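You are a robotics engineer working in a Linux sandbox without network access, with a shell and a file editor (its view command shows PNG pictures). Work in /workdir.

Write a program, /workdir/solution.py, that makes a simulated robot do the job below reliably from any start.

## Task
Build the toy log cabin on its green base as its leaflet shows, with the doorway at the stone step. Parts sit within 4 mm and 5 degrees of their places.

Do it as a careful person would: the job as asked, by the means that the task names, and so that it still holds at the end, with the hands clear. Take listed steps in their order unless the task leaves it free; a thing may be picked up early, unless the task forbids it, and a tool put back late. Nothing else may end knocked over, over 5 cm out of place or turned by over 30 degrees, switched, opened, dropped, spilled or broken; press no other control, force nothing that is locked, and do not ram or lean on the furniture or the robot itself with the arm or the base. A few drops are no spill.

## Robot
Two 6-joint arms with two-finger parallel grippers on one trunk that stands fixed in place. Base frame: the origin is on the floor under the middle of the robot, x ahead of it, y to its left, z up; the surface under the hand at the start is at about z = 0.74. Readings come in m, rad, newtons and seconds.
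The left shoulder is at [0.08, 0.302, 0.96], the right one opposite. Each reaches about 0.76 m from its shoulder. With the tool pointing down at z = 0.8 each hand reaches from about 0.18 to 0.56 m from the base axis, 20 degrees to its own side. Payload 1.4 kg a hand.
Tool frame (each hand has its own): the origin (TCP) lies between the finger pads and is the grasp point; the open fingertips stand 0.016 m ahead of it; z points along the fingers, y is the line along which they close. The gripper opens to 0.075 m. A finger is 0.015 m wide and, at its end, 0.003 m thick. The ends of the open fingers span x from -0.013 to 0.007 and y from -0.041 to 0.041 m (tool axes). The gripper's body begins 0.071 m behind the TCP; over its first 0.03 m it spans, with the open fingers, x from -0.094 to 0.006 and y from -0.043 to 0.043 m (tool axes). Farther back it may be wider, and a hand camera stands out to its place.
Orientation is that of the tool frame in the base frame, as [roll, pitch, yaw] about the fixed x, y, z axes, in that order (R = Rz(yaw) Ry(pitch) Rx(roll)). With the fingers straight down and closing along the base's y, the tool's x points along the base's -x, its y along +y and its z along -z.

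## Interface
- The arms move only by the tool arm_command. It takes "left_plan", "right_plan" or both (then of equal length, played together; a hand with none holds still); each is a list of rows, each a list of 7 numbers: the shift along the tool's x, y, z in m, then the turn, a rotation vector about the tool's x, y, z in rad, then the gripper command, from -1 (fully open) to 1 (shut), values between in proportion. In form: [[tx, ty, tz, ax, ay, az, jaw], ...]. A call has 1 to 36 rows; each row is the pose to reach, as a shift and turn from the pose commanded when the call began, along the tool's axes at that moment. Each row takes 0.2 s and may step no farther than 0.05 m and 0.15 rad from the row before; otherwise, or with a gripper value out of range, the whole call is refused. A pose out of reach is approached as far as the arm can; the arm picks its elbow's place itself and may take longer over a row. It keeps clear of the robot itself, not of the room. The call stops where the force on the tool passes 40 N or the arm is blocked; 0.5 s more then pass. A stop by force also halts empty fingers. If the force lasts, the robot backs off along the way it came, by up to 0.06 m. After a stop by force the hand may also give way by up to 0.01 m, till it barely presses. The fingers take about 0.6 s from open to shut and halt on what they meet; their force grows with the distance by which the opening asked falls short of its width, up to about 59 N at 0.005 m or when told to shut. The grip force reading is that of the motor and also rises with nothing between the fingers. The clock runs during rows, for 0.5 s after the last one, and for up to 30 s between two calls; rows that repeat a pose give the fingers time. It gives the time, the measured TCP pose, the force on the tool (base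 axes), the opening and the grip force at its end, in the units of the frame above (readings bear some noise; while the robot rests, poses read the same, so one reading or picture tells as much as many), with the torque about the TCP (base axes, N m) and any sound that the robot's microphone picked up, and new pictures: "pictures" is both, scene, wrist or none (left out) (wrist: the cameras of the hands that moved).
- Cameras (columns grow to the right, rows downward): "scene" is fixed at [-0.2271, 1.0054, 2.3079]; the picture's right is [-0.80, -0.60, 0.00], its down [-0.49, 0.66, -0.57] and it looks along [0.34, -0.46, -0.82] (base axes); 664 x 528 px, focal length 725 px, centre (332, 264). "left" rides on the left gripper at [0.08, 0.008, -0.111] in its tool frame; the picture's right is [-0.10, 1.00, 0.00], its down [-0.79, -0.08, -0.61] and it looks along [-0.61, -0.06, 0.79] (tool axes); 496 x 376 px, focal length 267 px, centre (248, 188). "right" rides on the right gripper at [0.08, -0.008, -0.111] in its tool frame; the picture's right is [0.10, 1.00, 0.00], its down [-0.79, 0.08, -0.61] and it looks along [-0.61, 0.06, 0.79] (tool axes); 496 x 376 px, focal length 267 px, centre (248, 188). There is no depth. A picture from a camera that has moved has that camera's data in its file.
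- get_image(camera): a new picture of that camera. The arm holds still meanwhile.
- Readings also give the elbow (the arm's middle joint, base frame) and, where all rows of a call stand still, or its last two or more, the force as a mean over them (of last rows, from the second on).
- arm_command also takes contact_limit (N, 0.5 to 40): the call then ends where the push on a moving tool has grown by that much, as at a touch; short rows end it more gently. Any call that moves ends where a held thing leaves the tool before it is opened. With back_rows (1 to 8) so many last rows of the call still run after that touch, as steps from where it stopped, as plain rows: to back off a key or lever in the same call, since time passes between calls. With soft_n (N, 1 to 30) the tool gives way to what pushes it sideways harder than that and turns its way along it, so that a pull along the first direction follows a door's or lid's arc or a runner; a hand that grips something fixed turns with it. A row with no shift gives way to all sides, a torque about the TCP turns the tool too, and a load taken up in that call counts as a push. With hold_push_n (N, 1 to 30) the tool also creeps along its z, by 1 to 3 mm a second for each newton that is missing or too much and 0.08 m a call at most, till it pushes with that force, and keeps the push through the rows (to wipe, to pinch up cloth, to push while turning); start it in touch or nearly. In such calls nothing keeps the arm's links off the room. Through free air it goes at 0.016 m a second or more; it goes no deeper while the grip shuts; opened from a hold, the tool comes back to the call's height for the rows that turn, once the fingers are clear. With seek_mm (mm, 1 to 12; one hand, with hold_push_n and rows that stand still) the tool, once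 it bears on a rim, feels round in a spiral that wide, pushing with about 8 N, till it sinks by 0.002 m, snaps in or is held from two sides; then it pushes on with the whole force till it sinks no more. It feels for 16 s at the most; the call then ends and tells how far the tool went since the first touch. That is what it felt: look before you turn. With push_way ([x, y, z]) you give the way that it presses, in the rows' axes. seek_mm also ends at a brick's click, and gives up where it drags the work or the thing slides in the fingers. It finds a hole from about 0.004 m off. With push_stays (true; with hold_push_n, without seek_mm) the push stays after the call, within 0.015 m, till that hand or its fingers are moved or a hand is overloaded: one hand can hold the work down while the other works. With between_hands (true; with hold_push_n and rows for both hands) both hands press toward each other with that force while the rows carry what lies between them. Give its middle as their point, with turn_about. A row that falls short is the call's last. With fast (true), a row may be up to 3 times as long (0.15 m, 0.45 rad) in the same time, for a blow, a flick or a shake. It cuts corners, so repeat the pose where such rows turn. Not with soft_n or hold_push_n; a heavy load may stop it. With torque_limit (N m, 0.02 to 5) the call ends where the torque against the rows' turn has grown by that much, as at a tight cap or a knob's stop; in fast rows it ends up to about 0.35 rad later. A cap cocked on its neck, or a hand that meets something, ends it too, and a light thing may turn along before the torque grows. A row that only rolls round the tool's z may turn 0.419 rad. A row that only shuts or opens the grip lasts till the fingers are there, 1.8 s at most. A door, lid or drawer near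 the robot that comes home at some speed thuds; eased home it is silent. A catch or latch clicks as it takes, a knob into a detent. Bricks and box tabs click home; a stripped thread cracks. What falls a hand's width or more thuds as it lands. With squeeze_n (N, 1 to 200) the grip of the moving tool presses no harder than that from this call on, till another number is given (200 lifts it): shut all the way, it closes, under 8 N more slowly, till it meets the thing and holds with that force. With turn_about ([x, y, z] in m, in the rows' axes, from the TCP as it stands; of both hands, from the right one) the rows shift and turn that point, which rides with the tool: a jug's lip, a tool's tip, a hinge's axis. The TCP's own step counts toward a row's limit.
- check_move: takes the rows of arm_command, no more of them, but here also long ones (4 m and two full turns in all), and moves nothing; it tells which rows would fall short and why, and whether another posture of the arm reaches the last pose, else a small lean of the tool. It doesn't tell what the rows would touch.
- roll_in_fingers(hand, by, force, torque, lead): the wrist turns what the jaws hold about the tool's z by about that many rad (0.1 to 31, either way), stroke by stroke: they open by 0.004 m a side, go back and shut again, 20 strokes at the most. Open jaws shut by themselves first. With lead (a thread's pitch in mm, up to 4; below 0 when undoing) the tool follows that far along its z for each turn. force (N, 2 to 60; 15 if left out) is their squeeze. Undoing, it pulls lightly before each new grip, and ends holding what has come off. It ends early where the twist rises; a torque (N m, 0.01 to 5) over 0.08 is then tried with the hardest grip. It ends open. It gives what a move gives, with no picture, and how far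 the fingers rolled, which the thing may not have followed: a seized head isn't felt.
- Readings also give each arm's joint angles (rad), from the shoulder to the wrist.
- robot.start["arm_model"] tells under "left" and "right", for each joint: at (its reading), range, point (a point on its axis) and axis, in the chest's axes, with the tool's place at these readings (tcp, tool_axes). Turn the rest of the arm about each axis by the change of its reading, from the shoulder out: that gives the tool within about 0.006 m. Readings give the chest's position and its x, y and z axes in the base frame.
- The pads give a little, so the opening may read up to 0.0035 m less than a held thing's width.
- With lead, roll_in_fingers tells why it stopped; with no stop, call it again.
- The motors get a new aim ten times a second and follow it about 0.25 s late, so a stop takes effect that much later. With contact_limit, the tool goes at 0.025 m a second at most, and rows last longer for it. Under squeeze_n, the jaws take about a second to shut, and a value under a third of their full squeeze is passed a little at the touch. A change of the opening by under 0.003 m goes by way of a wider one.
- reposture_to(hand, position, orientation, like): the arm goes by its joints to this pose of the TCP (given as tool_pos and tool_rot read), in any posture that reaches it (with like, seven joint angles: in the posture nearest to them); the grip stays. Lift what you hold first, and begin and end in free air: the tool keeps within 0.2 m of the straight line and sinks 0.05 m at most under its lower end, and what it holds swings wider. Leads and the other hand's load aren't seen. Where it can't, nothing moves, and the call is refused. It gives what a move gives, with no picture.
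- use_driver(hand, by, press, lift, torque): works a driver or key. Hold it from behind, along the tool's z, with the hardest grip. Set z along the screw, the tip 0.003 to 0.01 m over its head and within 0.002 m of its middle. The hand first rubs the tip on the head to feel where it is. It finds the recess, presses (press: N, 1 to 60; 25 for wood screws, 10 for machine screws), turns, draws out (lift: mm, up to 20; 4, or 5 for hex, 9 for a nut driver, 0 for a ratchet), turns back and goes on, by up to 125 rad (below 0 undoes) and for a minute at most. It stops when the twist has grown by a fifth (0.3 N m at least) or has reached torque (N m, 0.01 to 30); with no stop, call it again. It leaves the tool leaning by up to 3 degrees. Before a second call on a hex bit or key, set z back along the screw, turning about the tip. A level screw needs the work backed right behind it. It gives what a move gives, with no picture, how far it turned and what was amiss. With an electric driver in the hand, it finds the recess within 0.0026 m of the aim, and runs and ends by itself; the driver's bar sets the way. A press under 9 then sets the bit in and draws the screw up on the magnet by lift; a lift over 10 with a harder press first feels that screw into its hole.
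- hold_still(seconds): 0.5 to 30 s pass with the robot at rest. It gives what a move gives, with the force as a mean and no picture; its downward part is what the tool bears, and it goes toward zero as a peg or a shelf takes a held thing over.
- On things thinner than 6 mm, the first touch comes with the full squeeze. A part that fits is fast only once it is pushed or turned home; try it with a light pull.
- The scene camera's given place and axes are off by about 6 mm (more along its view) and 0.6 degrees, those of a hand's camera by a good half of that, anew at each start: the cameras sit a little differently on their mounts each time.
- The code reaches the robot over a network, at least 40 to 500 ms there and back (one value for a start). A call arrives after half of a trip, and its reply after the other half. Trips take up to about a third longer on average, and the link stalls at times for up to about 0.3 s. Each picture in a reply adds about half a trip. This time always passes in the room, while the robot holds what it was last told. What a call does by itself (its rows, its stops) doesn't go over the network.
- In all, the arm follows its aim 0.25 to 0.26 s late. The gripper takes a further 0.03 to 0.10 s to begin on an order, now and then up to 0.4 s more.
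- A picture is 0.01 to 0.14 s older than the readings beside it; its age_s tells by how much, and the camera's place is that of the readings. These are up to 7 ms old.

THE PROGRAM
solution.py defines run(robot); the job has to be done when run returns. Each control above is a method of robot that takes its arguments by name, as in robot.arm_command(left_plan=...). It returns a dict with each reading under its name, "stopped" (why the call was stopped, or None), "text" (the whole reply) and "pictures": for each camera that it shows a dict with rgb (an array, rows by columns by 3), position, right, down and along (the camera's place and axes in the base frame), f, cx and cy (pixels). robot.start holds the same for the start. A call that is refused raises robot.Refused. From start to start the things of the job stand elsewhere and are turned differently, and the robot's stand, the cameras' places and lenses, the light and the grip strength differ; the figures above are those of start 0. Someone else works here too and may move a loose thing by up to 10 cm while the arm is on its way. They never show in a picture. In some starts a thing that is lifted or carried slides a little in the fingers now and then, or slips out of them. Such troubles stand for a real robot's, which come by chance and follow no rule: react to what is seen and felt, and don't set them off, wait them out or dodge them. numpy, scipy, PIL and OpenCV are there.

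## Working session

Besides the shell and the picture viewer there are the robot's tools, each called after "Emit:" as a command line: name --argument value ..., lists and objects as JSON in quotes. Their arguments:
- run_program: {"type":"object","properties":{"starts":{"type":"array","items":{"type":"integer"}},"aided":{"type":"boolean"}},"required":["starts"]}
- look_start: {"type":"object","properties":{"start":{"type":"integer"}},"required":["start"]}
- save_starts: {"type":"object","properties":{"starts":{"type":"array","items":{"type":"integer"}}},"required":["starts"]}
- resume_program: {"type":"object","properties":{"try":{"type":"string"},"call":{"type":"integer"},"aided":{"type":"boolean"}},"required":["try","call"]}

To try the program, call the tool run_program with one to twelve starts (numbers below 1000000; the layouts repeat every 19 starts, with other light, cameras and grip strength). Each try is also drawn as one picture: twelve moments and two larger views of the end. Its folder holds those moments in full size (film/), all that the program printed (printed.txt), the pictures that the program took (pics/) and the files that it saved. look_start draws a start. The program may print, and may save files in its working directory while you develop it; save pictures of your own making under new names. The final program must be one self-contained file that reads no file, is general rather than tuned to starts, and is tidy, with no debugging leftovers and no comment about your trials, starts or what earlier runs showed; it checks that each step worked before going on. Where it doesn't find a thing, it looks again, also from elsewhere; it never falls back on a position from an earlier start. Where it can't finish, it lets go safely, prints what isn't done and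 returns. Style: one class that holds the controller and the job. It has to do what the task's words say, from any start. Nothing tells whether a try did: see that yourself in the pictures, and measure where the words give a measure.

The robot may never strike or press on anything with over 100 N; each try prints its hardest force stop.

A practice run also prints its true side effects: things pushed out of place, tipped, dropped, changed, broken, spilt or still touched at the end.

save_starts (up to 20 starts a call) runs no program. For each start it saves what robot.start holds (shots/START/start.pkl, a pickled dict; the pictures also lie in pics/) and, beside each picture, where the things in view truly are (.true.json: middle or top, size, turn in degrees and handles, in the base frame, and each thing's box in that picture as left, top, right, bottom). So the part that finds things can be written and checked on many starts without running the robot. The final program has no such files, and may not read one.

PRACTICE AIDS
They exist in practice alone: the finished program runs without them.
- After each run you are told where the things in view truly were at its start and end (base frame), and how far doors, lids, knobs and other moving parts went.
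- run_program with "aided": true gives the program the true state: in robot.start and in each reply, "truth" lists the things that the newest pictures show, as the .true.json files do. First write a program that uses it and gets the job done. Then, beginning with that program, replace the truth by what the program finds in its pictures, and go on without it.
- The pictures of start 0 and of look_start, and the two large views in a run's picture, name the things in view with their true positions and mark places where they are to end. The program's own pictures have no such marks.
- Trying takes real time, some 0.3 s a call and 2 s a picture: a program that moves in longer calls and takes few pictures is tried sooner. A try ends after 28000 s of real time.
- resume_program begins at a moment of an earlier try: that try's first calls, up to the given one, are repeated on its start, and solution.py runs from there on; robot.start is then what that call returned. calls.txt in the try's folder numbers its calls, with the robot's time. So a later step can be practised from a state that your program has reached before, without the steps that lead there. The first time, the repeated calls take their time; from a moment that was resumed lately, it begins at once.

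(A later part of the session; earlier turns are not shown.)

```bash
cd /workdir && cat src/i_plan.py src/j_work.py src/z_run.py
```

```text
    # Planning.

    def rate(self, arm, part, places, obstacles, among, picking=False):
        """The cost of some of the grips on a part, at each of these places and in each of its turns."""
        tools, entries, rises, openings, swings = (
            grip_values(part.kind, name) for name in ('tool', 'entry', 'rise', 'opening', 'swings'))
        places = (places[:, None] @ part.solid.symmetries)[:, :, None]
        costs = np.zeros((*places.shape[:2], len(tools))) + np.where(among, 0, np.inf)
        if picking:
            chosen = np.isfinite(costs) & swings
            swung = carry_balls((places @ entries @ inv(tools))[chosen], part_balls(part.solid))
            costs[chosen] = np.where(room_between(swung, obstacles + self.fixtures).min(1) > 0, 0, np.inf)
            tools = entries
        low = places @ tools
        for hands in (low, pose(way_out(low) * (rises[:, None] + 0.01)) @ low):
            angles, chosen = np.zeros((*costs.shape, 6)), np.isfinite(costs)
            angles[chosen], reached = self.solve(arm, hands[chosen])
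            costs[chosen] += np.where(reached, (np.maximum(0.9 - angles[chosen, 2], 0) / 0.4) ** 2, np.inf)
            for opening in np.unique(openings[np.isfinite(costs).any((0, 1))]):
                chosen = np.isfinite(costs) & (openings == opening)
                room = self.room(arm, angles[chosen], opening, obstacles, loaded=False)
                costs[chosen] += np.where(room > MM, (np.maximum(0.006 - room, 0) / 0.003) ** 2, np.inf)
        chosen = np.isfinite(costs)
        costs[chosen] += 2 * (room_between(carry_balls(hands[chosen], SIGHT), self.fixtures).min(1) < 0)
        return costs

    def rate_pick(self, arm, part, among, seat=None):
        """The cost of the grips on a part where it lies, now or when a seat's turn has come."""
        costs = self.rate(arm, part, self.place(part)[None], self.obstacles(part, seat), among, picking=True)[0]
        return costs + grip_values(part.kind, 'cost') + part.failures[arm]

    def rate_put(self, arm, part, seat, among):
        goal = self.place(self.base) @ seat.place
        costs = self.rate(arm, part, goal[None], self.obstacles(part, seat), among)[0]
        return costs + grip_values(part.kind, 'glance') + 2 * self.setbacks[seat, arm]

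    def best_move(self, arm, part, here, there, **target):
        """The cheapest way to take a part to a seat or a spot, given the costs of the grips at both ends."""
        costs = here[:, None] + there
        first, second, index = np.unravel_index(costs.argmin(), costs.shape)
        turn, grip = part.solid.symmetries[first], Record(**vars(grips_for(part.kind)[index]))
        grip.tool, grip.entry = turn @ grip.tool, turn @ grip.entry
        choice = np.full(here.shape, False)
        choice[first, index] = True
        return Record(cost=costs.min(), arm=arm, part=part, grip=grip, choice=choice,
                      turn=part.solid.symmetries[second] @ inv(turn), **target)

    def free_spots(self, part):
        """Places on the table, in reach of an arm, where a part has room all round."""
        x, y, yaw = np.array(list(product(np.arange(0.27, 0.6, 0.04), np.arange(-0.4, 0.45, 0.04),
                                          range(0, 180, 30)))).T
        spots = pose(np.c_[x, y, 0 * x + TABLE_Z - part.solid.low[2]]) @ turned('z', yaw)
        balls = carry_balls(spots, part_balls(part.solid))
        room = room_between(balls, self.obstacles(part) + self.fixtures).min(1)
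        cells = ((balls[..., :2] - CELLS[0, :2]) / CELL).round().astype(int)
        free = grown(self.table.reshape(len(CELL_X), -1) >= 0, -4)[cells[..., 0], cells[..., 1]].all(1)
        chosen = np.flatnonzero(free & (room > 0.012) & (np.hypot(x - 0.06, abs(y) - 0.3) < 0.52))
        return spots[self.random.permutation(chosen)[:150]]

    def relays(self, part, seat, picks):
        """Moves that set a part down on a free spot; their cost includes the way on to its seat."""
        def cheapest(costs):
            return np.isfinite(costs.min(0)) & (costs.min(0) <= np.sort(costs.min(0))[9])

        spots, onward, moves = self.free_spots(part), [], []
        for arm in self.arms:
            puts = self.rate_put(arm, part, seat, ~grip_values(part.kind, 'swings')) + grip_values(part.kind, 'cost')
            costs = self.rate(arm, part, spots, self.obstacles(part, seat), cheapest(puts))
            onward.append((costs + puts.min(0)).min((1, 2)))
        for arm, here in picks.items():
            costs = self.rate(arm, part, spots, self.obstacles(part), cheapest(here))
            for spot, there, rest in zip(spots, costs, np.min(onward, 0)):
                moves.append(self.best_move(arm, part, here, there + 3 + min(rest, 40), seat=None, spot=spot))
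        return moves

    def plan(self, seat, parts, straight=True):
        """The best move toward a seat: straight there if that is allowed, or first to a spot."""
        moves = []
        for limit in (4, np.inf):
            among = grip_values(seat.kind, 'cost') < limit
            picks = {part: {arm: self.rate_pick(arm, part, among) for arm in self.arms} for part in parts}
            for arm in self.arms if straight else ():
                puts = self.rate_put(arm, parts[0], seat, among)
                moves += [self.best_move(arm, part, picks[part][arm], puts, seat=seat) for part in parts]
            if any(move.cost < 7 for move in moves):
                break
        else:
            part = min(parts, key=lambda part: np.min(list(picks[part].values())))
            moves += self.relays(part, seat, picks[part])
        return cheapest_of(moves)

    def last_seat(self, part):
        return [seat for seat in self.seats if seat.kind == part.kind][-1]

    def is_endangered(self, part):
        """Whether the growing cabin will make a loose part much harder to pick up than it is now."""
        def ease(limit, seat=None):
            return min(self.rate_pick(arm, part, grip_values(part.kind, 'cost') < limit, seat).min()
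                       for arm in self.arms)

        part.handy = part.handy or part.moves > 0 or ease(3, self.last_seat(part)) < 5
        return not part.handy and ease(np.inf, self.last_seat(part)) > ease(np.inf) + 4

    def next_move(self, seat):
        """What to do for an open seat: clear what lies on it, save parts from being walled in, or fill it."""
        for part in sorted((part for part in self.parts if part.seat), key=lambda part: -part.seat.step):
            if part.seat.step > seat.step:
                return self.plan(part.seat, [part], straight=False)
        for part in self.loose():
            if part.kind != seat.kind and self.is_endangered(part):
                move = self.plan(self.last_seat(part), [part], straight=False)
                if move:
                    return move
        parts = [part for part in self.parts if part.seat is seat] or self.loose(seat.kind)
        move = self.plan(seat, parts)
        balls = np.array([carry_balls(self.place(part), part_balls(part.solid)) for part in parts])
        gaps = {part: room_between(balls, [(part.solid, self.place(part))]).min()
                for part in self.loose() if part not in parts}
        for part in sorted(gaps, key=gaps.get):
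            if move is None and gaps[part] < 0.04:
                move = self.plan(self.last_seat(part), [part], straight=False)
        return move

    def seat_place(self, seat):
        """A seat's pose on the base, shifted with the parts that it rests on."""
        points, shifts = carry(seat.place, seat.bearings), np.zeros(seat.bearings.shape)
        for below in self.parts:
            if below.seat and below.seat.step < seat.step:
                inside = np.max([depth_in(hull, carry(inv(below.due), points)) for hull in below.solid.hulls], 0)
                shifts[inside > -MM] = (carry(self.local(below) @ inv(below.due), points) - points)[inside > -MM]
        shifts -= np.clip(shifts, -seat.slack, seat.slack)
        span = points[-1] - points[0]
        yaw = np.cross(span, shifts[-1] - shifts[0])[2] / (span @ span + 1e-9)
        return pose(points.mean(0) + shifts.mean(0), yaw * UP) @ pose(-points.mean(0)) @ seat.place

    # Handling the parts.

    def pick(self, arm, part, grip):
        """Grips a part and lifts it. Gives up if the part is not as it was seen before."""
        def above(height):
            return lambda: pose(way_out(self.place(part) @ grip.entry) * height) @ self.place(part) @ grip.entry

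        def in_place():
            return part in self.parts and part.support > 0.3 and self.has_room(arm, above(0)(), part)

        arm.opening, part.support, part.expected = grip.opening, 0, 0.7
        if not self.travel(arm, above(grip.rise + 0.015)(), focus=part):
            return False
        rough = np.diag(1 / spread(7, 4, 7, 3, 3, 3))
        if not (in_place() and self.steer(arm, arm.hand, above(grip.rise + 0.013), rough, part) < 1.8 and in_place()):
            return False
        fine = np.diag(1 / spread(2.5, 2, 1.5, 2, 2.5, 2))
        self.settle(arm, arm.hand, above(0)(), fine, 5)
        if self.misfit(arm.hand, above(0)(), fine) > 2:
            return False
        self.hand_over(part, arm.hand)
        arm.held, part.seat, part.seated, part.grip = part, None, False, grip
        self.set_fingers(arm, 0)
        self.note('gripped', round(arm.width / MM, 1), 'of', grip.width / MM)  # DEV
        if not grip.least < arm.width < grip.width + 0.003:
            self.let_go(arm, None)
            self.back_off(arm, way_out(self.place(arm.hand)), grip.rise + 0.015, part)
            return False

        # The pads square the part up; along them it stays as it was seen, and there it may slide.
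        across = abs(grip.tool[:2, 1]).argmax()
        part.sliding = np.array([across == 1, across == 0, True, across == 0 or grip.rounded, across == 1, False])
        part.play = np.where(part.sliding, spread(1, 1, 0.6, 1.2, 1, 1), spread(0.4, 0.4, 0.4, 0.6, 0.6, 0.6))
        seen = twist_to(inv(grip.entry), self.local(part))
        self.reset(part, arm.hand, moved(inv(grip.tool), seen * part.sliding), part.play)
        part.expected = 0.7
        self.back_off(arm, self.place(part)[:3, 2], 0.035, part)
        return True

    def back_off(self, arm, way, distance, focus=None):
        hands = pose(np.outer((0.3, 1), way * distance)) @ self.place(arm.hand)
        self.drive(arm, self.solve(arm, hands)[0], 2 * CREEP, focus=focus)

    def let_go(self, arm, parent):
        part, arm.held = arm.held, None
        self.hand_over(part, parent)
        part.expected = 0.7
        self.set_fingers(arm, min(part.grip.opening, part.grip.width + 0.012))

    def press(self, arm, part, height):
        """Lowers a held part by the shoulder alone, a little firmer each time, till it is this low."""
        for firmness in (0.001, 0.003, 0.005):
            place = self.place(part)
            if place[2, 3] > height:
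                rise = place[2, :3] @ self.joint_twists(arm, part)[:3, 1]
                turn = SHOULDER * (height - firmness - place[2, 3]) / rise
                self.drive(arm, [self.true_angles(arm) + turn], CREEP, look=False, free=False)

    def look_after_push(self, arm):
        self.loosen(self.base, spread(0.3, 0.3, 0, 0, 0, 0.1))
        for part in self.parts:
            self.loosen(part, JOLT * (part.parent is self.base))
        self.relax(arm, focus=arm.held)

    def lower(self, arm, part, goal, stages, tolerance):
        """Lines a held part up so that the shoulder's arc leads it past each rim, and lowers it."""
        upright = levelling(goal())
        for hover, rim, depth in stages:
            arc = self.joint_twists(arm, part)[:, 1]
            arc /= (upright @ arc)[2]
            shear = np.eye(6) - np.outer(upright @ arc - np.eye(6)[2], np.eye(6)[2])
            if self.steer(arm, part, lambda: moved(pose(rim * UP) @ goal(), arc * (hover - rim)),
                          shear @ upright / tolerance[:, None], part) > 4:
                break
            self.press(arm, part, goal()[2, 3] + depth)
            self.look_after_push(arm)
            self.note('lower', twist_to(goal(), self.place(part)) / UNIT, round(part.support, 2))  # DEV
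            if self.place(part)[2, 3] > goal()[2, 3] + depth + MM:
                break
            tolerance = tolerance * [1, 2, 1, 1, 1, 2]

    def centre(self, arm, part, due):
        """Shifts a held part that is down, and with it the parts below, toward the middle of their slack."""
        tolerance = np.maximum(2 * FINE[part.kind] * [0, 0, 0, 1, 1, 1], spread(1.2, 1.2, 1, 0, 0, 1))
        for _ in range(3):
            place, upright = self.place(part), levelling(self.place(part))
            miss = upright @ twist_to(place, self.place(self.base) @ due) * [1, 1, 0, 0, 0, 1]
            goal, gauge = moved(place, inv(upright) @ miss), upright / tolerance[:, None]
            self.note('centre', miss / UNIT)  # DEV
            if self.misfit(part, goal, gauge) < 1 or not self.nudge(arm, part, goal, gauge, 0.25):
                break
            self.look_after_push(arm)

    def put(self, move):
        """Sets a held part into its seat, or down on a spot of the table. Lets go once it is down."""
        arm, part, seat = move.arm, move.part, move.seat
        stages, bearings = (seat.stages, seat.bearings) if seat else (np.array([(8, 0, 0.8)]) * MM, np.zeros((1, 3)))
        tolerance = FINE[part.kind] * (1 if seat else [4, 4, 2, 1.5, 1.5, 4])

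        def goal(aside=np.zeros(6)):
            return moved((self.place(self.base) @ self.seat_place(seat) if seat else move.spot) @ move.turn, aside)

        def hover():
            return pose((stages[0, 0] + 0.01) * UP) @ goal()

        def is_down(margin):
            miss = carry(self.place(part), bearings) - carry(goal(), bearings)
            return miss[:, 2].max() < margin and (not seat or abs(miss).max() < 0.005)

        for attempt in range(8):
            if attempt == 0 or self.apart(part, hover()):
                hand = hover() @ inv(self.local(part))
                if (attempt and not self.has_room(arm, hand)) or not self.travel(arm, hand, focus=part):
                    return False
            if seat and (self.base.lost or part.support < 0.15):
                return False
            aside = self.random.uniform(-1, 1, 6) * spread(1.2, 1.2, 0, 0, 0, 0.5) * np.clip((attempt - 1) / 3, 0, 1)
            self.lower(arm, part, lambda: goal(aside), stages, tolerance)
            if is_down(0.0036 if attempt else 0.0026):
                if seat:
                    self.centre(arm, part, seat.place @ move.turn)
                self.release(move, goal())
                return True
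            self.back_off(arm, UP, max(hover()[2, 3] - 0.008 - self.place(part)[2, 3], 0.003), part)
        return False

    def release(self, move, goal):
        """Opens the fingers, draws them back, and sees where the part has come to rest."""
        arm, part, seat = move.arm, move.part, move.seat
        self.let_go(arm, self.base if seat else None)
        part.moves, part.failures = part.moves + 1, defaultdict(float)
        if seat:
            part.seat, part.due = seat, seat.place @ move.turn
            rest = self.seat_place(seat) @ move.turn
            slid = np.clip(twist_to(rest, self.local(part)), -KNOCK, KNOCK) * [1, 1, 0, 0, 0, 1]
            self.reset(part, self.base, moved(rest, slid), np.zeros(6))
            self.doubt(self.neighbours(seat))
        else:
            self.reset(part, None, level(self.place(part), goal[2, 3]), spread(2, 2, 0.2, 1, 0.2, 2))
        self.back_off(arm, way_out(self.place(arm.hand)), part.grip.rise + 0.012, part)

    def set_aside(self, move):
        """Frees the hand of a part that would not go down where it was meant to."""
        for _ in range(2):
            picks = {move.arm: np.where(move.choice, 0, np.inf)}
            aside = cheapest_of(self.relays(move.part, move.seat or self.last_seat(move.part), picks))
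            if aside and self.put(aside):
                return
        raise GiveUp(f'a {move.part.kind} could not be set down')

    # Checking the cabin.

    def neighbours(self, seat):
        """The parts to check once a seat is filled: its step's when that is whole, at the end the roof's too."""
        step = [other for other in self.seats if other.step == seat.step]
        seats = self.seats[-3:] if seat is self.seats[-1] else step if seat is step[-1] else [seat]
        return [part for part in self.parts if part.seat in seats]

    def doubt(self, parts):
        for part in parts:
            self.loosen(part, KNOCK)
            part.support = 0

    def is_seated(self, part):
        """Whether a part lies in its seat. If so, the filter is told that it lies flat there."""
        seat = part.seat
        rest = self.seat_place(seat) @ inv(seat.place) @ part.due
        heights = (carry(inv(rest) @ self.local(part), seat.bearings) - seat.bearings)[:, 2]
        miss = twist_to(part.due, self.local(part))
        self.note('seated', part.kind, miss / UNIT, heights / MM, round(part.support, 2))  # DEV
        if heights.max() > 0.0027 or norm(miss[:3]) > 0.0037 or norm(miss[3:]) > 4.5 * DEG:
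            return False
        self.assume(self.base, part, rest, spread(5, 5, 0.3, 0.7, 0.3 if len(heights) > 1 else 1, 5))
        return True

    def inspect(self, arm, parts):
        """Looks from more sides at each part that does not show well in its seat."""
        for part in parts:
            part.seated = part.support > 0.5 and self.is_seated(part)
        for part in parts:
            shown = 0
            for yaw in (-60, 10, -110):
                if not part.seated and shown < 2:
                    self.doubt([part])
                    part.expected = 0.7
                    self.look_at(arm, self.place(part)[:3, 3], yaw, 10, 0.2, part)
                    part.seated, shown = part.support > 0.4 and self.is_seated(part), shown + (part.support > 0.4)
            if not (part.seated or shown):
                self.forget(part)

    # The job.

    def open_seats(self):
        return [seat for seat in self.seats if not any(part.seat is seat and part.seated for part in self.parts)]

    def carry_out(self, move):
        arm, part, seat = move.arm, move.part, move.seat
        self.note('plan', part.kind, arm.name, round(move.cost, 1), self.place(part)[:2, 3], move.grip.label, 'seat %d' % self.seats.index(seat) if seat else move.spot[:2, 3])  # DEV
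        try:
            if not self.pick(arm, part, move.grip):
                part.failures[arm] += 2 * move.choice
            elif self.put(move):
                self.inspect(arm, self.neighbours(seat) if seat else [])
            else:
                self.set_aside(move)
                self.setbacks[seat, arm] += 1
                below = [other for other in self.parts if other.seat and seat and other.seat.step == seat.step - 1]
                self.doubt(below)
                self.inspect(arm, below)
        except Slipped:
            self.note('SLIPPED')  # DEV
            self.let_go(arm, None)
            self.forget(part)
            self.back_off(arm, UP, 0.04)

    def build(self):
        tries = Counter()
        while self.open_seats():
            seat = self.open_seats()[0]
            self.checkpoint(seat)  # DEV
            tries[seat] += 1
            if tries[seat] > 16:
                raise GiveUp(f'a {seat.kind} could not be seated')
            self.search()
            if self.loose(seat.kind) or any(part.seat is seat for part in self.parts):
                move = self.next_move(seat)
                if move is None:
                    raise GiveUp(f'no {seat.kind} is in reach')
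                self.carry_out(move)
            else:
                tries[seat] += 4
                self.rouse(1)

    def clear_hands(self):
        """Lowers what a hand still holds till it rests, lets go, and takes both hands away."""
        for arm in self.arms:
            if arm.held:
                with suppress(Slipped):
                    self.press(arm, arm.held, self.place(arm.held)[2, 3] - 0.02)
                self.let_go(arm, None)
                self.back_off(arm, UP, 0.05)
        for arm in sorted(self.arms, key=lambda arm: arm.parked):
            self.park(arm)

    def run(self):
        try:
            if self.base is not None:  # DEV
                self.survey = lambda: None  # DEV
            self.survey()
            self.build()
        except (GiveUp, self.robot.Refused) as reason:
            print(f'Not finished: {reason}. Not in place:', ', '.join(seat.kind for seat in self.open_seats()))
        with suppress(GiveUp, self.robot.Refused):
            self.clear_hands()


def run(robot):
    CabinBuilder(robot).run()
```

```bash
cd /workdir && cat src/dev.py build.sh load.py ed.py seg.sh sm.py chk.py; nproc; free -g
```

```text
# ---- development hooks ----
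import io, os, pickle, time, traceback, types
UNIT = spread(1, 1, 1, 1, 1, 1)
np.set_printoptions(precision=1, suppress=True, linewidth=200)


def draw(rgb, s, k=2):
    im = cv2.resize(rgb[..., ::-1].astype(np.uint8), None, fx=k, fy=k, interpolation=cv2.INTER_CUBIC)
    for p, f, c in zip(s.pixels, s.found, s.edges.coloured):
        cv2.circle(im, tuple(((p * k - .5) * 8).astype(int).tolist()), 6, ((0, 255, 0) if c else (255, 255, 0)) if f else ((0, 0, 255) if c else (255, 0, 255)), -1, cv2.LINE_AA, 3)
    return im


class Saver(pickle.Pickler):
    def persistent_id(self, o):
        if o is Record: return ('R',)
        if isinstance(o, Record):
            for k, v in SHAPES.items():
                if o is v: return ('S', k)
            for i, v in enumerate(SEATS):
                if o is v: return ('T', i)


class Loader(pickle.Unpickler):
    def persistent_load(self, p):
        return {'R': lambda: Record, 'S': lambda: SHAPES[p[1]], 'T': lambda: SEATS[p[1]], 'B': lambda: SHAPES['robot'], 'U': lambda: SHAPES['unseen']}[p[0]]()


class Spy:
    def __init__(s, robot): s.r, s.start, s.Refused, s.calls, s.last, s.log = robot, robot.start, robot.Refused, 0, robot.start, []
    def __getattr__(s, name):
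        def call(**kw):
            r = getattr(s.r, name)(**kw); s.calls += 1
            if name != 'check_move': s.last = r
            s.log.append((s.calls, name, kw, {k: v for k, v in r.items() if k not in ('pictures',)}))
            return r
        return call


class Dev(CabinBuilder):
    n = 0; lines = None; saving = True; quiet = True
    def note(self, *a):
        def f(x):
            if isinstance(x, list) and x and isinstance(x[0], tuple): return ' '.join('%s:%s%s' % (y[0][:3], y[1], '/%s' % y[2] if y[2] > .03 else '') for y in x)
            if isinstance(x, np.ndarray) and x.shape == (2,): return str(x.round(3).tolist())
            return str(x)
        line = 'c%d p%d ' % (getattr(self.robot, 'calls', 0), self.n) + ' '.join(map(f, a))
        if self.lines is not None: self.lines.append(line)
        if self.saving: open('live.txt', 'a').write(line + '\n')
        if not self.quiet: print(line)
    def state(self):
        return {k: (v.astype(np.float32) if k in ('table', 'interest') else v) for k, v in vars(self).items() if k not in ('robot', 'shown', 'first', 'last_view', 'lines', 'quiet', 'saving', 'survey')}
    def dump(self, name, *more):
        with open(name, 'wb') as f: Saver(f).dump((self.state(), *more))
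    def checkpoint(self, seat):
        if self.saving: self.dump('st/seat%02d_c%d.pkl' % (self.seats.index(seat), self.robot.calls))
    def match(self, *a):
        r = super().match(*a)
        if getattr(self, 'first', None) is None: self.first = self.shown
        return r
    def observe(self, arm, picture, focus=None):
        self.n += 1; self.first = None
        if self.saving:
            p = dict(picture); p['rgb'] = cv2.imencode('.png', p['rgb'])[1]
            self.dump('st/%03d.pkl' % self.n, arm, p, focus)
        before = self.place(arm.hand); t = time.process_time()
        super().observe(arm, picture, focus)
        self.note('seen', arm.name, '%.1fs' % (time.process_time() - t), twist_to(before, self.place(arm.hand)) / UNIT, *(['held', twist_to(arm.held.anchor, self.local(arm.held)) / UNIT] if arm.held else []))
        if self.saving and self.first is not None: cv2.imwrite('st/%03d.jpg' % self.n, draw(picture['rgb'], self.first)[:560])


def restore(path, robot=None):
    with open(path, 'rb') as f: state, *more = Loader(f).load()
    b = Dev.__new__(Dev); vars(b).update(state); b.robot = robot
    return b, *more


def run(robot):
    os.makedirs('st', exist_ok=True)
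    spy = Spy(robot); pickle.dump({k: v for k, v in robot.start.items() if k != 'pictures'}, open('start.pkl', 'wb'))
    if RESUME:
        b = restore(RESUME, spy)[0]; spy.calls = int(RESUME.split('_c')[-1][:-4])
    else: b = Dev(spy)
    b.lines = []; t = time.time()
    try: b.run()
    except Exception: print(traceback.format_exc()[-1500:])
    finally:
        open('log.txt', 'w').write('\n'.join(b.lines) + '\n'); b.dump('end.pkl'); pickle.dump(spy.log, open('calls.pkl', 'wb'))
        print('pictures', b.n, 'calls', spy.calls, 'clock', spy.last['clock'], 'real', round(time.time() - t), 'parts', len(b.parts))
#!/bin/bash
# build.sh dev [resume-state] | final
cd /workdir
if [ "$1" = final ]; then cat src/[a-z]_*.py | grep -v '# DEV$' > solution.py
else (cat src/[a-z]_*.py src/dev.py; echo "RESUME = '$2'"; cat src/extra.py 2>/dev/null) > solution.py; fi
python3 -m py_compile solution.py && wc -l solution.py
import glob,pickle,time,sys
_src=''.join(open(f).read() for f in sorted(glob.glob('/workdir/src/[a-z]_*.py'))+['/workdir/src/dev.py'])
open('/tmp/prog.py','w').write(_src)
exec(compile(_src,'/tmp/prog.py','exec'))
from mont import mont
Dev.saving=False; Dev.quiet=False
PAL=np.array([(200,120,60),(0,200,0),(0,200,255),(0,70,150),(0,0,255),(128,128,128)],np.uint8)
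def rundir(n): return '/workdir/runs/'+n if '_' in str(n) else glob.glob('/workdir/runs/%03d_*'%int(n))[0]
def picture(run,n):
    b,arm,p,focus=restore(rundir(run)+'/st/%03d.pkl'%n); p['rgb']=cv2.imdecode(p['rgb'],1); b.n-=1; return b,arm,p,focus
def crop(run,n,box,k,gamma=0.6):
    b,arm,p,f=picture(run,n); x0,y0,x1,y1=box
    im=(255*(p['rgb'][y0:y1,x0:x1,::-1]/255.)**gamma).astype(np.uint8)
    return cv2.resize(im,None,fx=k,fy=k,interpolation=cv2.INTER_CUBIC)
def sub(f,a,b,n=1):
    s=open('/workdir/src/'+f).read(); assert s.count(a)==n,(f,a,s.count(a)); open('/workdir/src/'+f,'w').write(s.replace(a,b))
def between(f,a,z,b):
    s=open('/workdir/src/'+f).read(); assert s.count(a)==1,(f,a,s.count(a)); i=s.index(a); j=s.index(z,i) if z else len(s)
    open('/workdir/src/'+f,'w').write(s[:i]+b+s[j:])
seg () 
{ 
    sed -n "/^c$2 .* plan/,/^c$3 .* plan/p" runs/015_start$1/log.txt | grep -E ' (plan|lower|seated|gripped|centre|fit|seen) ' | sed -E 's/(med|lon|sho):[0-9./]+ //g; s/ seen (left|right) [0-9.]+s/ seen/' | awk '/ seen /{sub(/^c[0-9]+ p[0-9]+ seen /,""); printf "   %s\n",$0; next} / fit /{printf "%s",$0; next} {print}' | cut -c1-190
}
import sys,re,glob
# one line per move: what was planned, how many calls it took, lowerings, centrings, trouble
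for run in sys.argv[1:]:
    for d in sorted(glob.glob('/workdir/runs/%s*'%run)):
        L=open(d+'/log.txt').read().split('\n')[:-1]; print('==',d.split('/')[-1],L[-1].split()[:2])
        idx=[i for i,l in enumerate(L) if ' plan ' in l]+[len(L)-1]; out=[]
        for i,j in zip(idx,idx[1:]):
            seg=L[i:j]; c=int(L[j].split()[0][1:])-int(L[i].split()[0][1:]); cnt=lambda t:sum(' '+t in l for l in seg)
            m=re.match(r'c(\d+) p(\d+) plan (\w+) .*?(left|right) (\S+) .*\) (.*)',L[i])
            flags=''.join(' '+t+('x%d'%cnt(t) if cnt(t)>1 else '') for t in ('STOP','SLIPPED','forget','survey') if cnt(t))
            out.append('c%s %s%s %s>%s %dc%s%s%s'%(m[1],m[3][:3],m[4][0].upper(),m[5],m[6].replace('seat ','') if 'seat' in m[6] else 'spot',c,' L%d'%cnt('lower') if cnt('gripped') else ' NOPICK',' C%d'%(cnt('centre')-1) if cnt('centre')>1 else '',flags))
        print(' | '.join(out))
from load import *
import re
# python3 chk.py RUN "basex basey yaw; kind x y z; ..."  -> true errors (cabin frame, mm) beside the program's own estimate
def chk(run,text=''):
    b=restore(rundir(run)+'/end.pkl')[0]; est={}
    for p in b.parts:
        if p.seat: est[p.seat]=(b.local(p)[:3,3]-p.seat.place[:3,3])/MM
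    print(run,' '.join('%s%+.1f%+.1f'%(s.kind[:2],*est[s][:2]) for s in b.seats if s in est))
    if text:
        items=[x.split() for x in text.split(';')]; x,y,yaw=map(float,items[0]); B=pose((x*MM,y*MM,.74))@turned('z',yaw)@pose((0,.01,0)); out=[]
        for k,*v in items[1:]:
            q=carry(inv(B),np.array([list(map(float,v))])*MM)[0]/MM
            c=[s for s in SEATS if s.kind.startswith(k)]; at=lambda s:s.place[:3,3]/MM*([1,38.7/37.1,1] if k=='ro' else 1)
            s=min(c,key=lambda s:norm(at(s)-q)); out.append('%s true%+.1f%+.1f est%+.1f%+.1f'%(k,*(q-at(s))[:2],*est.get(s,(99,99))[:2]))
        print('    '+' | '.join(out))
if __name__=='__main__': chk(*sys.argv[1:])
2
               total        used        free      shared  buff/cache   available
Mem:               3           0           3           0           0           3
Swap:              0           0           0
```

```bash
cd /workdir && ls runs; grep -c SLIPPED runs/01[2-5]*/log.txt; grep -h STOP runs/01[2-5]*/log.txt | cut -c1-150 | head -20; python3 sm.py 015; cat d4.py; df -h . | tail -1
```

```text
002_start6
003_start10
004_start10
005_start9
006_start9
007_start13
008_start5
009_start5
010_start5
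011_start5
012_start3
012_start5
013_start1
013_start3
013_start6
013_start8
014_start1
015_start0
015_start11
015_start12
015_start20
015_start22
015_start25
015_start27
015_start4
016_start27
runs/012_start3/log.txt:0
runs/012_start5/log.txt:0
runs/013_start1/log.txt:0
runs/013_start3/log.txt:0
runs/013_start6/log.txt:0
runs/013_start8/log.txt:1
runs/015_start0/log.txt:0
runs/015_start11/log.txt:0
runs/015_start12/log.txt:0
runs/015_start20/log.txt:0
runs/015_start22/log.txt:0
runs/015_start25/log.txt:0
runs/015_start27/log.txt:0
runs/015_start4/log.txt:2
c396 p185 STOP stopped in row 2 (right hand): the force on the tool passed its limit at 40 N (the readings are from after the stop); the commanded pos
c269 p127 STOP stopped in row 24 (right hand): the force on the tool passed its limit at 40 N (the readings are from after the stop); the commanded po
c272 p128 STOP stopped in row 4 (right hand): the force on the tool passed its limit at 40 N (the readings are from after the stop); the commanded pos
c306 p141 STOP stopped in row 5 (right hand): the force on the tool passed its limit at 40 N (the readings are from after the stop); the commanded pos
c309 p142 STOP stopped in row 5 (right hand): the force on the tool passed its limit at 40 N (the readings are from after the stop); the commanded pos
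c312 p143 STOP None ['left hand out of reach, approached as far as the arm can: row 13 (row 13: the arm would meet the other arm; short by 0.018 m and
c315 p146 STOP None ['left hand out of reach, approached as far as the arm can: row 8 (row 8: the arm would meet the other arm; short by 0.003 m and 0
c319 p147 STOP stopped in row 4 (right hand): the force on the tool passed its limit at 40 N (the readings are from after the stop); the commanded pos
c328 p153 STOP None ["left hand out of reach, approached as far as the arm can: row 1 (row 1: the arm can't take that pose from this posture; short by
c332 p155 STOP None ['right hand out of reach, approached as far as the arm can: row 18 (row 18: the arm would meet the other arm; short by 0.006 m an
c333 p156 STOP None ['right hand out of reach, approached as far as the arm can: row 1 (row 1: the arm would meet the other arm; short by 0.003 m and 
c334 p157 STOP None ['right hand out of reach, approached as far as the arm can: row 1 (row 1: the arm would meet the other arm; short by 0.005 m and 
c335 p158 STOP None ['right hand out of reach, approached as far as the arm can: row 3 (row 3: the arm would meet the other arm; short by 0.007 m and 
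c336 p158 STOP None ['right hand out of reach, approached as far as the arm can: row 2 (row 2: the arm would meet the other arm; short by 0.006 m and 
c349 p161 STOP None ['right hand out of reach, approached as far as the arm can: row 3 (row 3: the arm would meet the other arm; short by 0.033 m and 
c352 p162 STOP None ['right hand out of reach, approached as far as the arm can: row 1 (row 1: the arm would meet the other arm; short by 0.009 m and 
c355 p163 STOP None ['right hand out of reach, approached as far as the arm can: row 3 (row 3: the arm would meet the other arm; short by 0.027 m and 
c358 p164 STOP None ['right hand out of reach, approached as far as the arm can: row 1 (row 1: the arm would meet the other arm; short by 0.017 m and 
c361 p165 STOP None ['right hand out of reach, approached as far as the arm can: row 2 (row 2: the arm would meet the other arm; short by 0.004 m and 
c364 p166 STOP None ['right hand out of reach, approached as far as the arm can: row 1 (row 1: the arm would meet the other arm; short by 0.02 m and 0
== 015_start0 ['c514', 'p208']
c13 shoL 0.2>0 13c L1 | c26 shoL 0.2>1 16c L1 | c42 lonL 0.2>2 13c L1 | c55 medL 0.0>3 17c L1 | c72 medL 0.0>4 16c L1 | c88 shoL 0.0>5 14c L1 C1 | c102 shoL 0.0>6 14c L1 | c116 lonL 0.0>7 18c L1 C1 | c134 medL 0.7>8 28c L2 | c162 medR 0.0>9 20c L1 C1 | c182 lonL 0.0>10 21c L1 C2 | c203 lonL 0.0>11 15c L1 C1 | c218 gabR 3.1>12 29c L1 C2 | c247 gabR 0.0>13 20c L1 C1 | c267 ridL 4.2>14 29c L2 C2 | c296 rooL 0.3>15 57c L4 C2 | c353 rooR 0.3>16 17c L1 C1 | c370 chiL 4.1>17 118c L9 | c488 chiL 2.0>17 26c L2 C1
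== 015_start11 ['c407', 'p166']
c16 lonL 0.4>0 2c NOPICK | c18 lonL 0.4>0 13c L1 | c31 shoL 0.3>1 12c L1 | c43 shoL 0.2>2 15c L1 C1 | c58 medR 0.3>3 25c L1 | c83 medL 0.3>4 20c L1 | c103 lonL 0.3>5 19c L1 C2 | c122 shoL 0.3>6 21c L1 C1 | c143 shoL 0.0>7 14c L1 | c157 medR 0.3>8 24c L1 | c181 medR 1.3>9 27c L1 C1 | c208 lonL 0.3>10 19c L1 C2 | c227 lonL 0.0>11 16c L1 | c243 gabR 0.5>12 26c L1 C2 | c269 gabR 1.6>13 22c L1 | c291 ridL 1.5>14 48c L4 C1 forget survey | c339 rooR 6.9>spot 13c L1 | c352 rooL 3.8>15 18c L1 | c370 rooR 6.4>16 23c L1 C2 | c393 chiL 17.9>spot 14c L0
== 015_start12 ['c445', 'p181']
c19 shoL 0.2>0 18c L1 C2 | c37 shoL 0.4>1 19c L1 | c56 lonL 0.2>2 12c L1 | c68 medR 0.4>3 26c L2 | c94 medR 0.0>4 13c L1 | c107 shoL 0.0>5 13c L1 | c120 shoL 0.4>6 18c L1 | c138 lonL 0.0>7 16c L1 | c154 medR 0.4>8 34c L2 C2 | c188 medR 0.0>9 22c L1 C2 | c210 lonL 0.0>10 13c L1 | c223 lonL 1.1>11 16c L1 | c239 gabR 0.9>12 15c L1 | c254 gabR 1.5>13 19c L1 | c273 ridL 11.3>spot 20c L1 forget survey | c293 ridL 0.0>14 26c L2 C1 | c319 rooR 3.7>15 17c L1 C1 | c336 rooR 5.1>16 49c L2 C2 | c385 chiL 0.3>17 60c L4
== 015_start20 ['c711', 'p232']
c18 shoL 1.1>0 13c L1 | c31 lonL 0.3>1 18c L1 | c49 shoL 0.2>2 12c L1 | c61 medR 0.0>3 14c L1 | c75 medR 0.0>4 16c L1 | c91 shoL 1.1>5 23c L2 C1 | c114 lonL 0.2>6 39c L2 C1 | c153 shoL 2.5>7 17c L1 C1 | c170 medR 0.0>8 16c L1 | c186 medR 0.0>9 17c L1 | c203 lonL 0.0>10 12c L1 | c215 lonL 0.3>11 18c L1 | c233 gabR 0.0>12 26c L1 | c259 gabR 0.0>13 47c L1 C2 | c306 ridL 3.4>14 128c L5 C1 | c434 rooR 1.6>15 114c L3 C2 | c548 rooR 7.3>16 24c L1 C2 forget survey | c572 chiL 14.6>spot 14c L1 | c586 chiR 0.0>17 125c L6 C1
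== 015_start22 ['c1268', 'p406']
c32 lonL 1.0>0 21c L1 survey | c53 shoL 0.2>1 27c L1 C1 forget surveyx6 | c80 shoL 0.4>2 19c L1 | c99 medR 0.3>3 19c L1 C2 | c118 medR 0.0>4 15c L1 | c133 lonL 0.8>5 22c L1 C1 forget surveyx2 | c155 shoL 0.3>6 20c L1 C1 | c175 shoL 0.9>7 16c L1 C1 | c191 medR 0.3>8 22c L1 C2 | c213 medR 0.0>9 13c L1 | c226 lonL 0.8>10 18c L1 | c244 lonL 0.0>11 16c L1 C1 | c260 gabR 0.4>12 19c L1 C2 | c279 gabR 0.3>13 19c L1 C1 | c298 ridL 11.2>14 39c L2 | c337 rooR 3.7>15 18c L1 | c355 rooR 0.8>16 17c L1 | c372 chiL 0.8>17 237c L6 | c609 chiR 0.3>17 95c L9 | c704 chiR 2.3>17 66c L6 C2 | c770 chiR 5.6>spot 14c L1 | c784 rooR 3.7>15 141c L6 C2 | c925 chiR 2.3>17 175c L9 | c1100 chiR 4.3>17 168c L9 C1
== 015_start25 ['c503', 'p218']
c27 shoL 5.0>0 15c L1 C1 | c42 shoL 0.4>1 19c L1 | c61 lonR 0.2>2 32c L2 | c93 medR 0.0>3 18c L1 C1 | c111 medR 0.3>4 18c L1 | c129 shoL 5.1>5 18c L1 C1 | c147 shoL 0.5>6 14c L1 | c161 lonL 0.3>7 20c L1 C1 | c181 medR 0.3>8 15c L1 C1 | c196 medR 0.3>9 15c L1 | c211 lonL 1.1>10 29c L1 | c240 lonL 0.3>11 19c L1 C2 | c259 gabR 0.0>12 97c L7 C1 | c356 gabR 2.3>13 15c L1 C1 | c371 ridR 13.8>spot 28c L2 | c399 ridR 0.8>14 28c L2 C2 | c427 rooR 4.8>15 20c L1 C2 | c447 rooR 1.7>16 26c L1 C2 forget | c473 chiL 1.4>17 2c NOPICK | c475 chiL 3.4>17 1c NOPICK | c476 chiL 1.4>17 27c L2
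== 015_start27 ['c624', 'p498']
c73 lonL 0.2>0 49c L1 forget surveyx30 | c122 shoL 0.2>1 48c L1 C1 forgetx2 surveyx30 | c170 shoL 0.2>2 60c L3 forgetx2 surveyx30 | c230 medR 0.3>3 48c L1 forget surveyx30 | c278 medR 0.3>4 47c L1 forget surveyx30 | c325 lonL 0.0>5 53c L1 C2 forgetx2 surveyx30 | c378 shoL 0.3>6 52c L1 C2 surveyx30 | c430 shoL 7.2>spot 46c L1 surveyx30 | c476 shoL 0.0>7 148c L1 forgetx3 surveyx120
== 015_start4 ['c463', 'p196']
c17 lonR 0.4>0 21c L1 | c38 shoL 4.9>1 17c L1 | c55 shoL 0.4>2 18c L1 C1 | c73 medR 0.0>3 14c L0 STOP SLIPPED forget surveyx5 | c87 medR 0.0>3 18c L1 | c105 medR 0.0>4 14c L1 forget surveyx2 | c119 lonR 0.3>5 18c L1 C1 | c137 shoL 4.9>6 15c L1 | c152 shoL 1.0>7 18c L1 | c170 medR 0.3>8 15c L1 | c185 rooR 3.1>spot 12c L1 | c197 medR 15.3>9 23c L1 C2 | c220 lonR 1.0>10 25c L1 forget surveyx3 | c245 lonL 1.0>11 21c L1 C1 | c266 gabR 0.0>12 19c L1 | c285 gabR 0.0>13 9c L0 STOP SLIPPED forget survey | c294 gabR 0.0>13 16c L1 | c310 ridL 5.8>spot 16c L1 | c326 ridR 0.0>14 31c L2 C1 | c357 rooR 2.3>15 22c L1 C2 | c379 rooR 6.6>spot 15c L1 | c394 rooR 0.0>16 13c L1 | c407 chiR 1.0>17 56c L4
from load import *
ims=[]
for n in map(int,sys.argv[2:]):
    b,arm,p,f=picture(sys.argv[1],n); b.observe(arm,p,f); v=b.view_from(arm,p)
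    im=(255*(p['rgb'][...,::-1]/255.)**.6).astype(np.uint8); lab=PAL[v.labels].copy()
    for m,c in ((v.blocked,(255,255,255)),(v.hidden,(255,0,255))):
        e=m&~grown(m,-1); im[e]=c; lab[e]=c
    ims+=[im[:270],lab[:270]]
mont(ims,4,'v/a.png',1)
/dev/vda        252G  7.0G   75G   9% /
```

```bash
cd /workdir && sed -n '/^c73 .* plan/,/^c87 .* plan/p' runs/015_start4/log.txt | grep -v ' miss ' | cut -c1-230; echo; sed -n '/^c285 .* plan/,/^c294 .* plan/p' runs/015_start4/log.txt | grep -v ' miss ' | cut -c1-230
```

```text
c73 p34 plan medium log right 0.0 [0.406, -0.306] (-3, 0, 0, 0, 0, 0) seat 3
c73 p34 travel 1 0
c74 p34 drive 17 [-1 -1  1  1 -1 -1] [ 1.3 -5.6 -5.8  2.2  1.3  6.4] 
c74 p34 travel 1 0
c75 p34 drive 11 [ 1  1  1 -1  1  1] [ 3.2  1.9 -6.6  4.8  0.1  1.9] 
c75 p35 fit han:0.53 bas:0.22/0.04 med:0.86 med:0.95 med:0.61 med:0.84 gab:0.98 sho:0.98/0.09 roo:0.83
c75 p35 seen right 0.8s [-4.6  2.   0.1 -0.6 -0.2 -0. ]
c76 p35 drive 6 [-1  1  1 -1  1  0] [ 0.9 -7.7  5.6 -2.6 -5.2 -0. ] 
c77 p35 gripped 19.6 of 21.0
c78 p35 drive 5 [ 1 -1 -1  1  0  1] [ 1.8  3.4  1.4 -3.  -0.   1.2] 
c78 p36 fit han:0.38 bas:0.22/0.04 med:0.91 med:0.9 med:0.66 med:0.84 gab:0.89 sho:0.93/0.08 roo:0.78
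c78 p36 seen right 0.6s [-2.3  0.3  0.1 -0.1 -0.5 -0. ] held [-0.2 -0.1  0.7 -0.  -0.6  0.2]
c78 p36 travel 1 0
c79 p36 STOP stopped in row 12 (right hand): the held thing left the tool; the commanded pose is now the measured one []
c80 p36 drive 12 [ 1  1  1 -1 -1  1] [ 3.9  8.9 -4.4 -3.3 -1.6 -1.2] stopped in row 12 (right hand): the held thing left the tool; the commanded pose is now the measured one
c80 p36 SLIPPED
c81 p36 forget medium log
c82 p36 drive 6 [-1 -1 -1  1  0 -1] [ 1.5  1.9 -4.4 -3.7  0.  -3.4] 
c82 p37 fit han:0.7 bas:0.62 lon:0.95 lon:0.87 med:0.18 sho:0.96 sho:0.9/0.08 lon:0.95 roo:0.97 roo:0.92
c82 p37 seen right 1.3s [-1.   1.6 -0.8  0.1 -0.4 -0. ]
c82 p37 survey 99 17
c82 p37 travel 1 0
c83 p37 drive 15 [-1 -1  1  1 -1 -1] [-2.8 -5.4 -1.6  1.8 -0.6  0.1] 
c83 p38 fit han:0.67 bas:0.32 lon:0.98 lon:0.94 med:0.56 sho:0.98/0.07 sho:0.99/0.17 lon:0.99 roo:0.65 sho:0.96 lon:0.95 chi:0.89/0.18
c83 p38 seen right 0.5s [-0.9 -0.3 -1.   0.  -0.7  0.2]
c83 p38 survey 102 17
c83 p38 travel 1 0
c84 p38 drive 27 [ 1  1 -1  1  1  1] [-1.3 -4.1  4.1 -6.2 -1.3  1.8] 
c84 p39 fit han:0.82 bas:0.51 lon:0.97 med:0.27 med:0.98 med:0.99 gab:0.96 gab:0.99 sho:0.96 roo:0.9 roo:0.92
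c84 p39 seen right 1.2s [-0.   0.8 -1.7 -0.2 -0.2  0. ]
c84 p39 survey 89 17
c84 p39 travel 1 0
c85 p39 drive 9 [-1  1 -1 -1 -1 -1] [-0.8  2.  -2.3  2.6  4.8  3.6] 
c85 p40 fit han:0.69 bas:1.0 lon:0.97 med:0.24/0.05 med:0.96 med:0.99 gab:0.93 gab:0.99 sho:1.0 roo:0.94 roo:0.96
c85 p40 seen right 1.3s [ 0.8 -0.1  0.1  0.2  0.2  0. ]
c85 p40 survey 112 17
c85 p40 travel 1 0
c86 p40 drive 19 [ 1  1 -1  1 -1 -1] [-2.7 -0.4 -1.9  0.2  1.1  3.4] 
c86 p41 fit han:0.64 bas:0.42 lon:0.89 med:0.29 sho:0.9/0.06 sho:0.85/0.17 lon:0.95/0.09 roo:0.94 roo:0.88 lon:0.99 chi:0.78/0.14
c86 p41 seen right 1.4s [ 0.5 -0.8 -0.3 -0.1 -0.3  0.3]
c86 p41 survey 83 17
c86 p41 travel 1 0
c87 p41 drive 24 [-1 -1  1 -1 -1  1] [ 2.3  5.7 -5.4  7.3  4.6 -0.5] 
c87 p42 fit han:0.55 bas:0.97 lon:0.7 med:0.15 med:0.96 med:0.98 gab:1.0 sho:0.75 roo:0.93 roo:0.9
c87 p42 new medium log 0.99 0.98 0
c87 p42 new medium log 0.99 0.96 1
c87 p42 seen right 1.8s [ 1.6 -1.4  2.   0.5  0.2 -0.3]
c87 p42 plan medium log right 0.0 [0.4, -0.356] (-3, 0, 0, 0, 0, 0) seat 3

c285 p128 plan gable right 0.0 [0.451, -0.568] (-14, 0, 0, 10, 0, 0) seat 13
c285 p128 travel 9 0
c286 p128 drive 23 [-1  1  1 -1 -1 -1] [-13.8   2.2   7.7  -1.5   0.8  -4.9] 
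c286 p129 fit han:0.56 gab:0.82 roo:0.62
c286 p129 seen right 0.5s [ 0.5  1.   1.  -0.4  0.   0.3]
c287 p129 drive 7 [ 1  1  0 -1  1  0] [-4.6  1.2  0.   4.2 -3.3  0. ] 
c288 p129 drive 2 [ 1  0 -1 -1  0  0] [-3.5 -0.  -7.3  4.2 -0.   0. ] 
c289 p129 gripped 17.3 of 17.8
c290 p129 STOP stopped in row 5 (right hand): the held thing left the tool; the commanded pose is now the measured one []
c291 p129 drive 5 [ 0 -1 -1  1  0  0] [-0.   0.7  1.4 -0.  -0.   0. ] stopped in row 5 (right hand): the held thing left the tool; the commanded pose is now the measured one
c291 p129 SLIPPED
c292 p129 forget gable
c293 p129 drive 5 [ 1 -1 -1  1  0  1] [ 3.3  6.6 -6.4  1.8 -0.  -1.2] 
c293 p130 fit han:0.56 roo:0.97
c293 p130 seen right 0.5s [-0.7  0.4 -0.3 -0.  -0.1 -0.2]
c293 p130 survey 173 17
c293 p130 travel 27 57
c294 p130 drive 21 [ 1 -1  1 -1  1 -1] [-2.9 -6.1 -1.8  6.4 -2.5 -3.3] 
c294 p131 fit han:0.71 roo:0.95
c294 p131 new gable 0.98 0.83 0
c294 p131 seen right 0.6s [-1.6  0.8  0.2 -0.2 -0.5  0.1]
c294 p131 plan gable right 0.0 [0.451, -0.568] (-14, 0, 0, 10, 0, 0) seat 13
```

```bash
cd /workdir && grep -B12 -A12 SLIPPED runs/013_start8/log.txt | grep -v ' miss ' | cut -c1-230; cat cv.py; cat mont.py
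```

```text
c55 p36 gripped 20.1 of 21.0
c56 p36 drive 6 [-1 -1 -1  1  1 -1] [ -3.8  -3.2  11.7 -17.   -4.1   0.9] 
c56 p37 fit han:0.04 bas:0.86 lon:0.23 lon:0.41
c56 p37 refit long log 0.66 [ 2.8 -0.7  2.2  1.2  2.1  0.9]
c56 p37 refit long log 0.63 [ 2.6 -0.6  2.1  2.3  1.7  0.6]
c56 p37 refit long log 0.11 [-5.  -0.7  2.3  2.3  2.   0.7]
c56 p37 seen left 1.8s [ 1.2 -0.   0.3  0.   0.2 -0.3] held [ 0.8 -0.7  1.6  3.6  1.6  1. ]
c56 p37 travel 27 46
c57 p37 STOP stopped in row 22 (left hand): the held thing left the tool; the commanded pose is now the measured one []
c58 p37 drive 33 [-1  1  1 -1 -1  1] [ 384.3 -333.5 -393.6  842.4   67.  -384.4] True
c58 p37 SLIPPED
c59 p37 forget long log
c60 p37 drive 4 [ 1 -1  1 -1 -1  1] [-2.8 -1.3 -1.3 -3.2  1.8 -4.8] 
c60 p38 fit han:0.54 bas:0.47/0.04 roo:0.95 roo:0.94 rid:1.0 sho:0.98 chi:0.9/0.06 lon:0.76
c60 p38 new long log 0.97 0.59 0
c60 p38 new long log 0.99 0.97 1
c60 p38 seen left 1.1s [ 0.2  0.5 -0.8  0.4 -0.  -0.1]
c60 p38 survey 221 17
c60 p38 travel 1 0
c61 p38 drive 15 [-1 -1  1 -1  1 -1] [ 0.1 -4.1  1.9 -2.1 -1.7  5.2] 
c61 p39 fit han:0.15 bas:0.57/0.05 lon:0.98 lon:0.75 roo:0.98 roo:0.96 rid:0.96 sho:0.98 lon:0.91 sho:0.98 chi:0.96/0.09 lon:0.95 med:0.93
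c61 p39 new long log 0.99 0.97 0
c61 p39 seen left 1.3s [-0.1  0.1  0.3  0.  -0.1  0.3]
from load import *
# cv.py out cols box k run:n ...  crops with raw + fitted overlay
def pair(run,n,box,k):
    b,arm,p,f=picture(run,n); b.quiet=True; b.first=None; b.observe(arm,p,f); s=b.first if len(sys.argv)<0 else None
    v=b.view_from(arm,p); bodies=[arm.hand]+b.things(); places=b.relate(arm.camera,bodies)[0]
    e=visible_edges(v,[x.solid for x in bodies],places); px=edge_motion(v,e,places)[0]
    x0,y0,x1,y1=box; im=(255*(p['rgb'][y0:y1,x0:x1,::-1]/255.)**.55).astype(np.uint8); im=cv2.resize(im,None,fx=k,fy=k,interpolation=cv2.INTER_CUBIC); raw=im.copy()
    for q,i in zip(px,e.body): cv2.circle(im,tuple((((q-(x0,y0))*k-.5)*8).astype(int).tolist()),10,(0,255,0) if bodies[i] is arm.held else (255,255,0),-1,cv2.LINE_AA,3)
    cv2.putText(raw,'%s %d'%(run[-7:],n),(5,20),0,.6,(255,255,255),1)
    return [raw,im]
if __name__=='__main__':
    box=eval(sys.argv[2]); ims=[]
    for a in sys.argv[4:]:
        r,n=a.split(':'); ims+=pair(r,int(n),box,float(sys.argv[3]))
    mont(ims,int(sys.argv[1]),'v/a.png',1)
import sys,cv2,numpy as np
def mont(ims,cols,out,scale=1):
    ims=[cv2.imread(i) if isinstance(i,str) else i for i in ims]
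    h=max(i.shape[0] for i in ims);w=max(i.shape[1] for i in ims)
    ims=[cv2.copyMakeBorder(i,0,h-i.shape[0],0,w-i.shape[1],cv2.BORDER_CONSTANT) for i in ims]
    while len(ims)%cols: ims.append(ims[0]*0)
    m=np.vstack([np.hstack(ims[k:k+cols]) for k in range(0,len(ims),cols)])
    if scale!=1: m=cv2.resize(m,None,fx=scale,fy=scale,interpolation=cv2.INTER_CUBIC if scale>1 else cv2.INTER_AREA)
    cv2.imwrite(out,m)
if __name__=='__main__': mont(sys.argv[4:],int(sys.argv[2]),sys.argv[1],float(sys.argv[3]))
```

```bash
cd /workdir && grep -E ' (new|forget|base) ' runs/015_start27/log.txt | head -60 | cut -c1-100 | column -c 200; python3 d4.py 015_start27 8 12 16 20 24 28 > /dev/null
```

```text
bash: column: command not found
```

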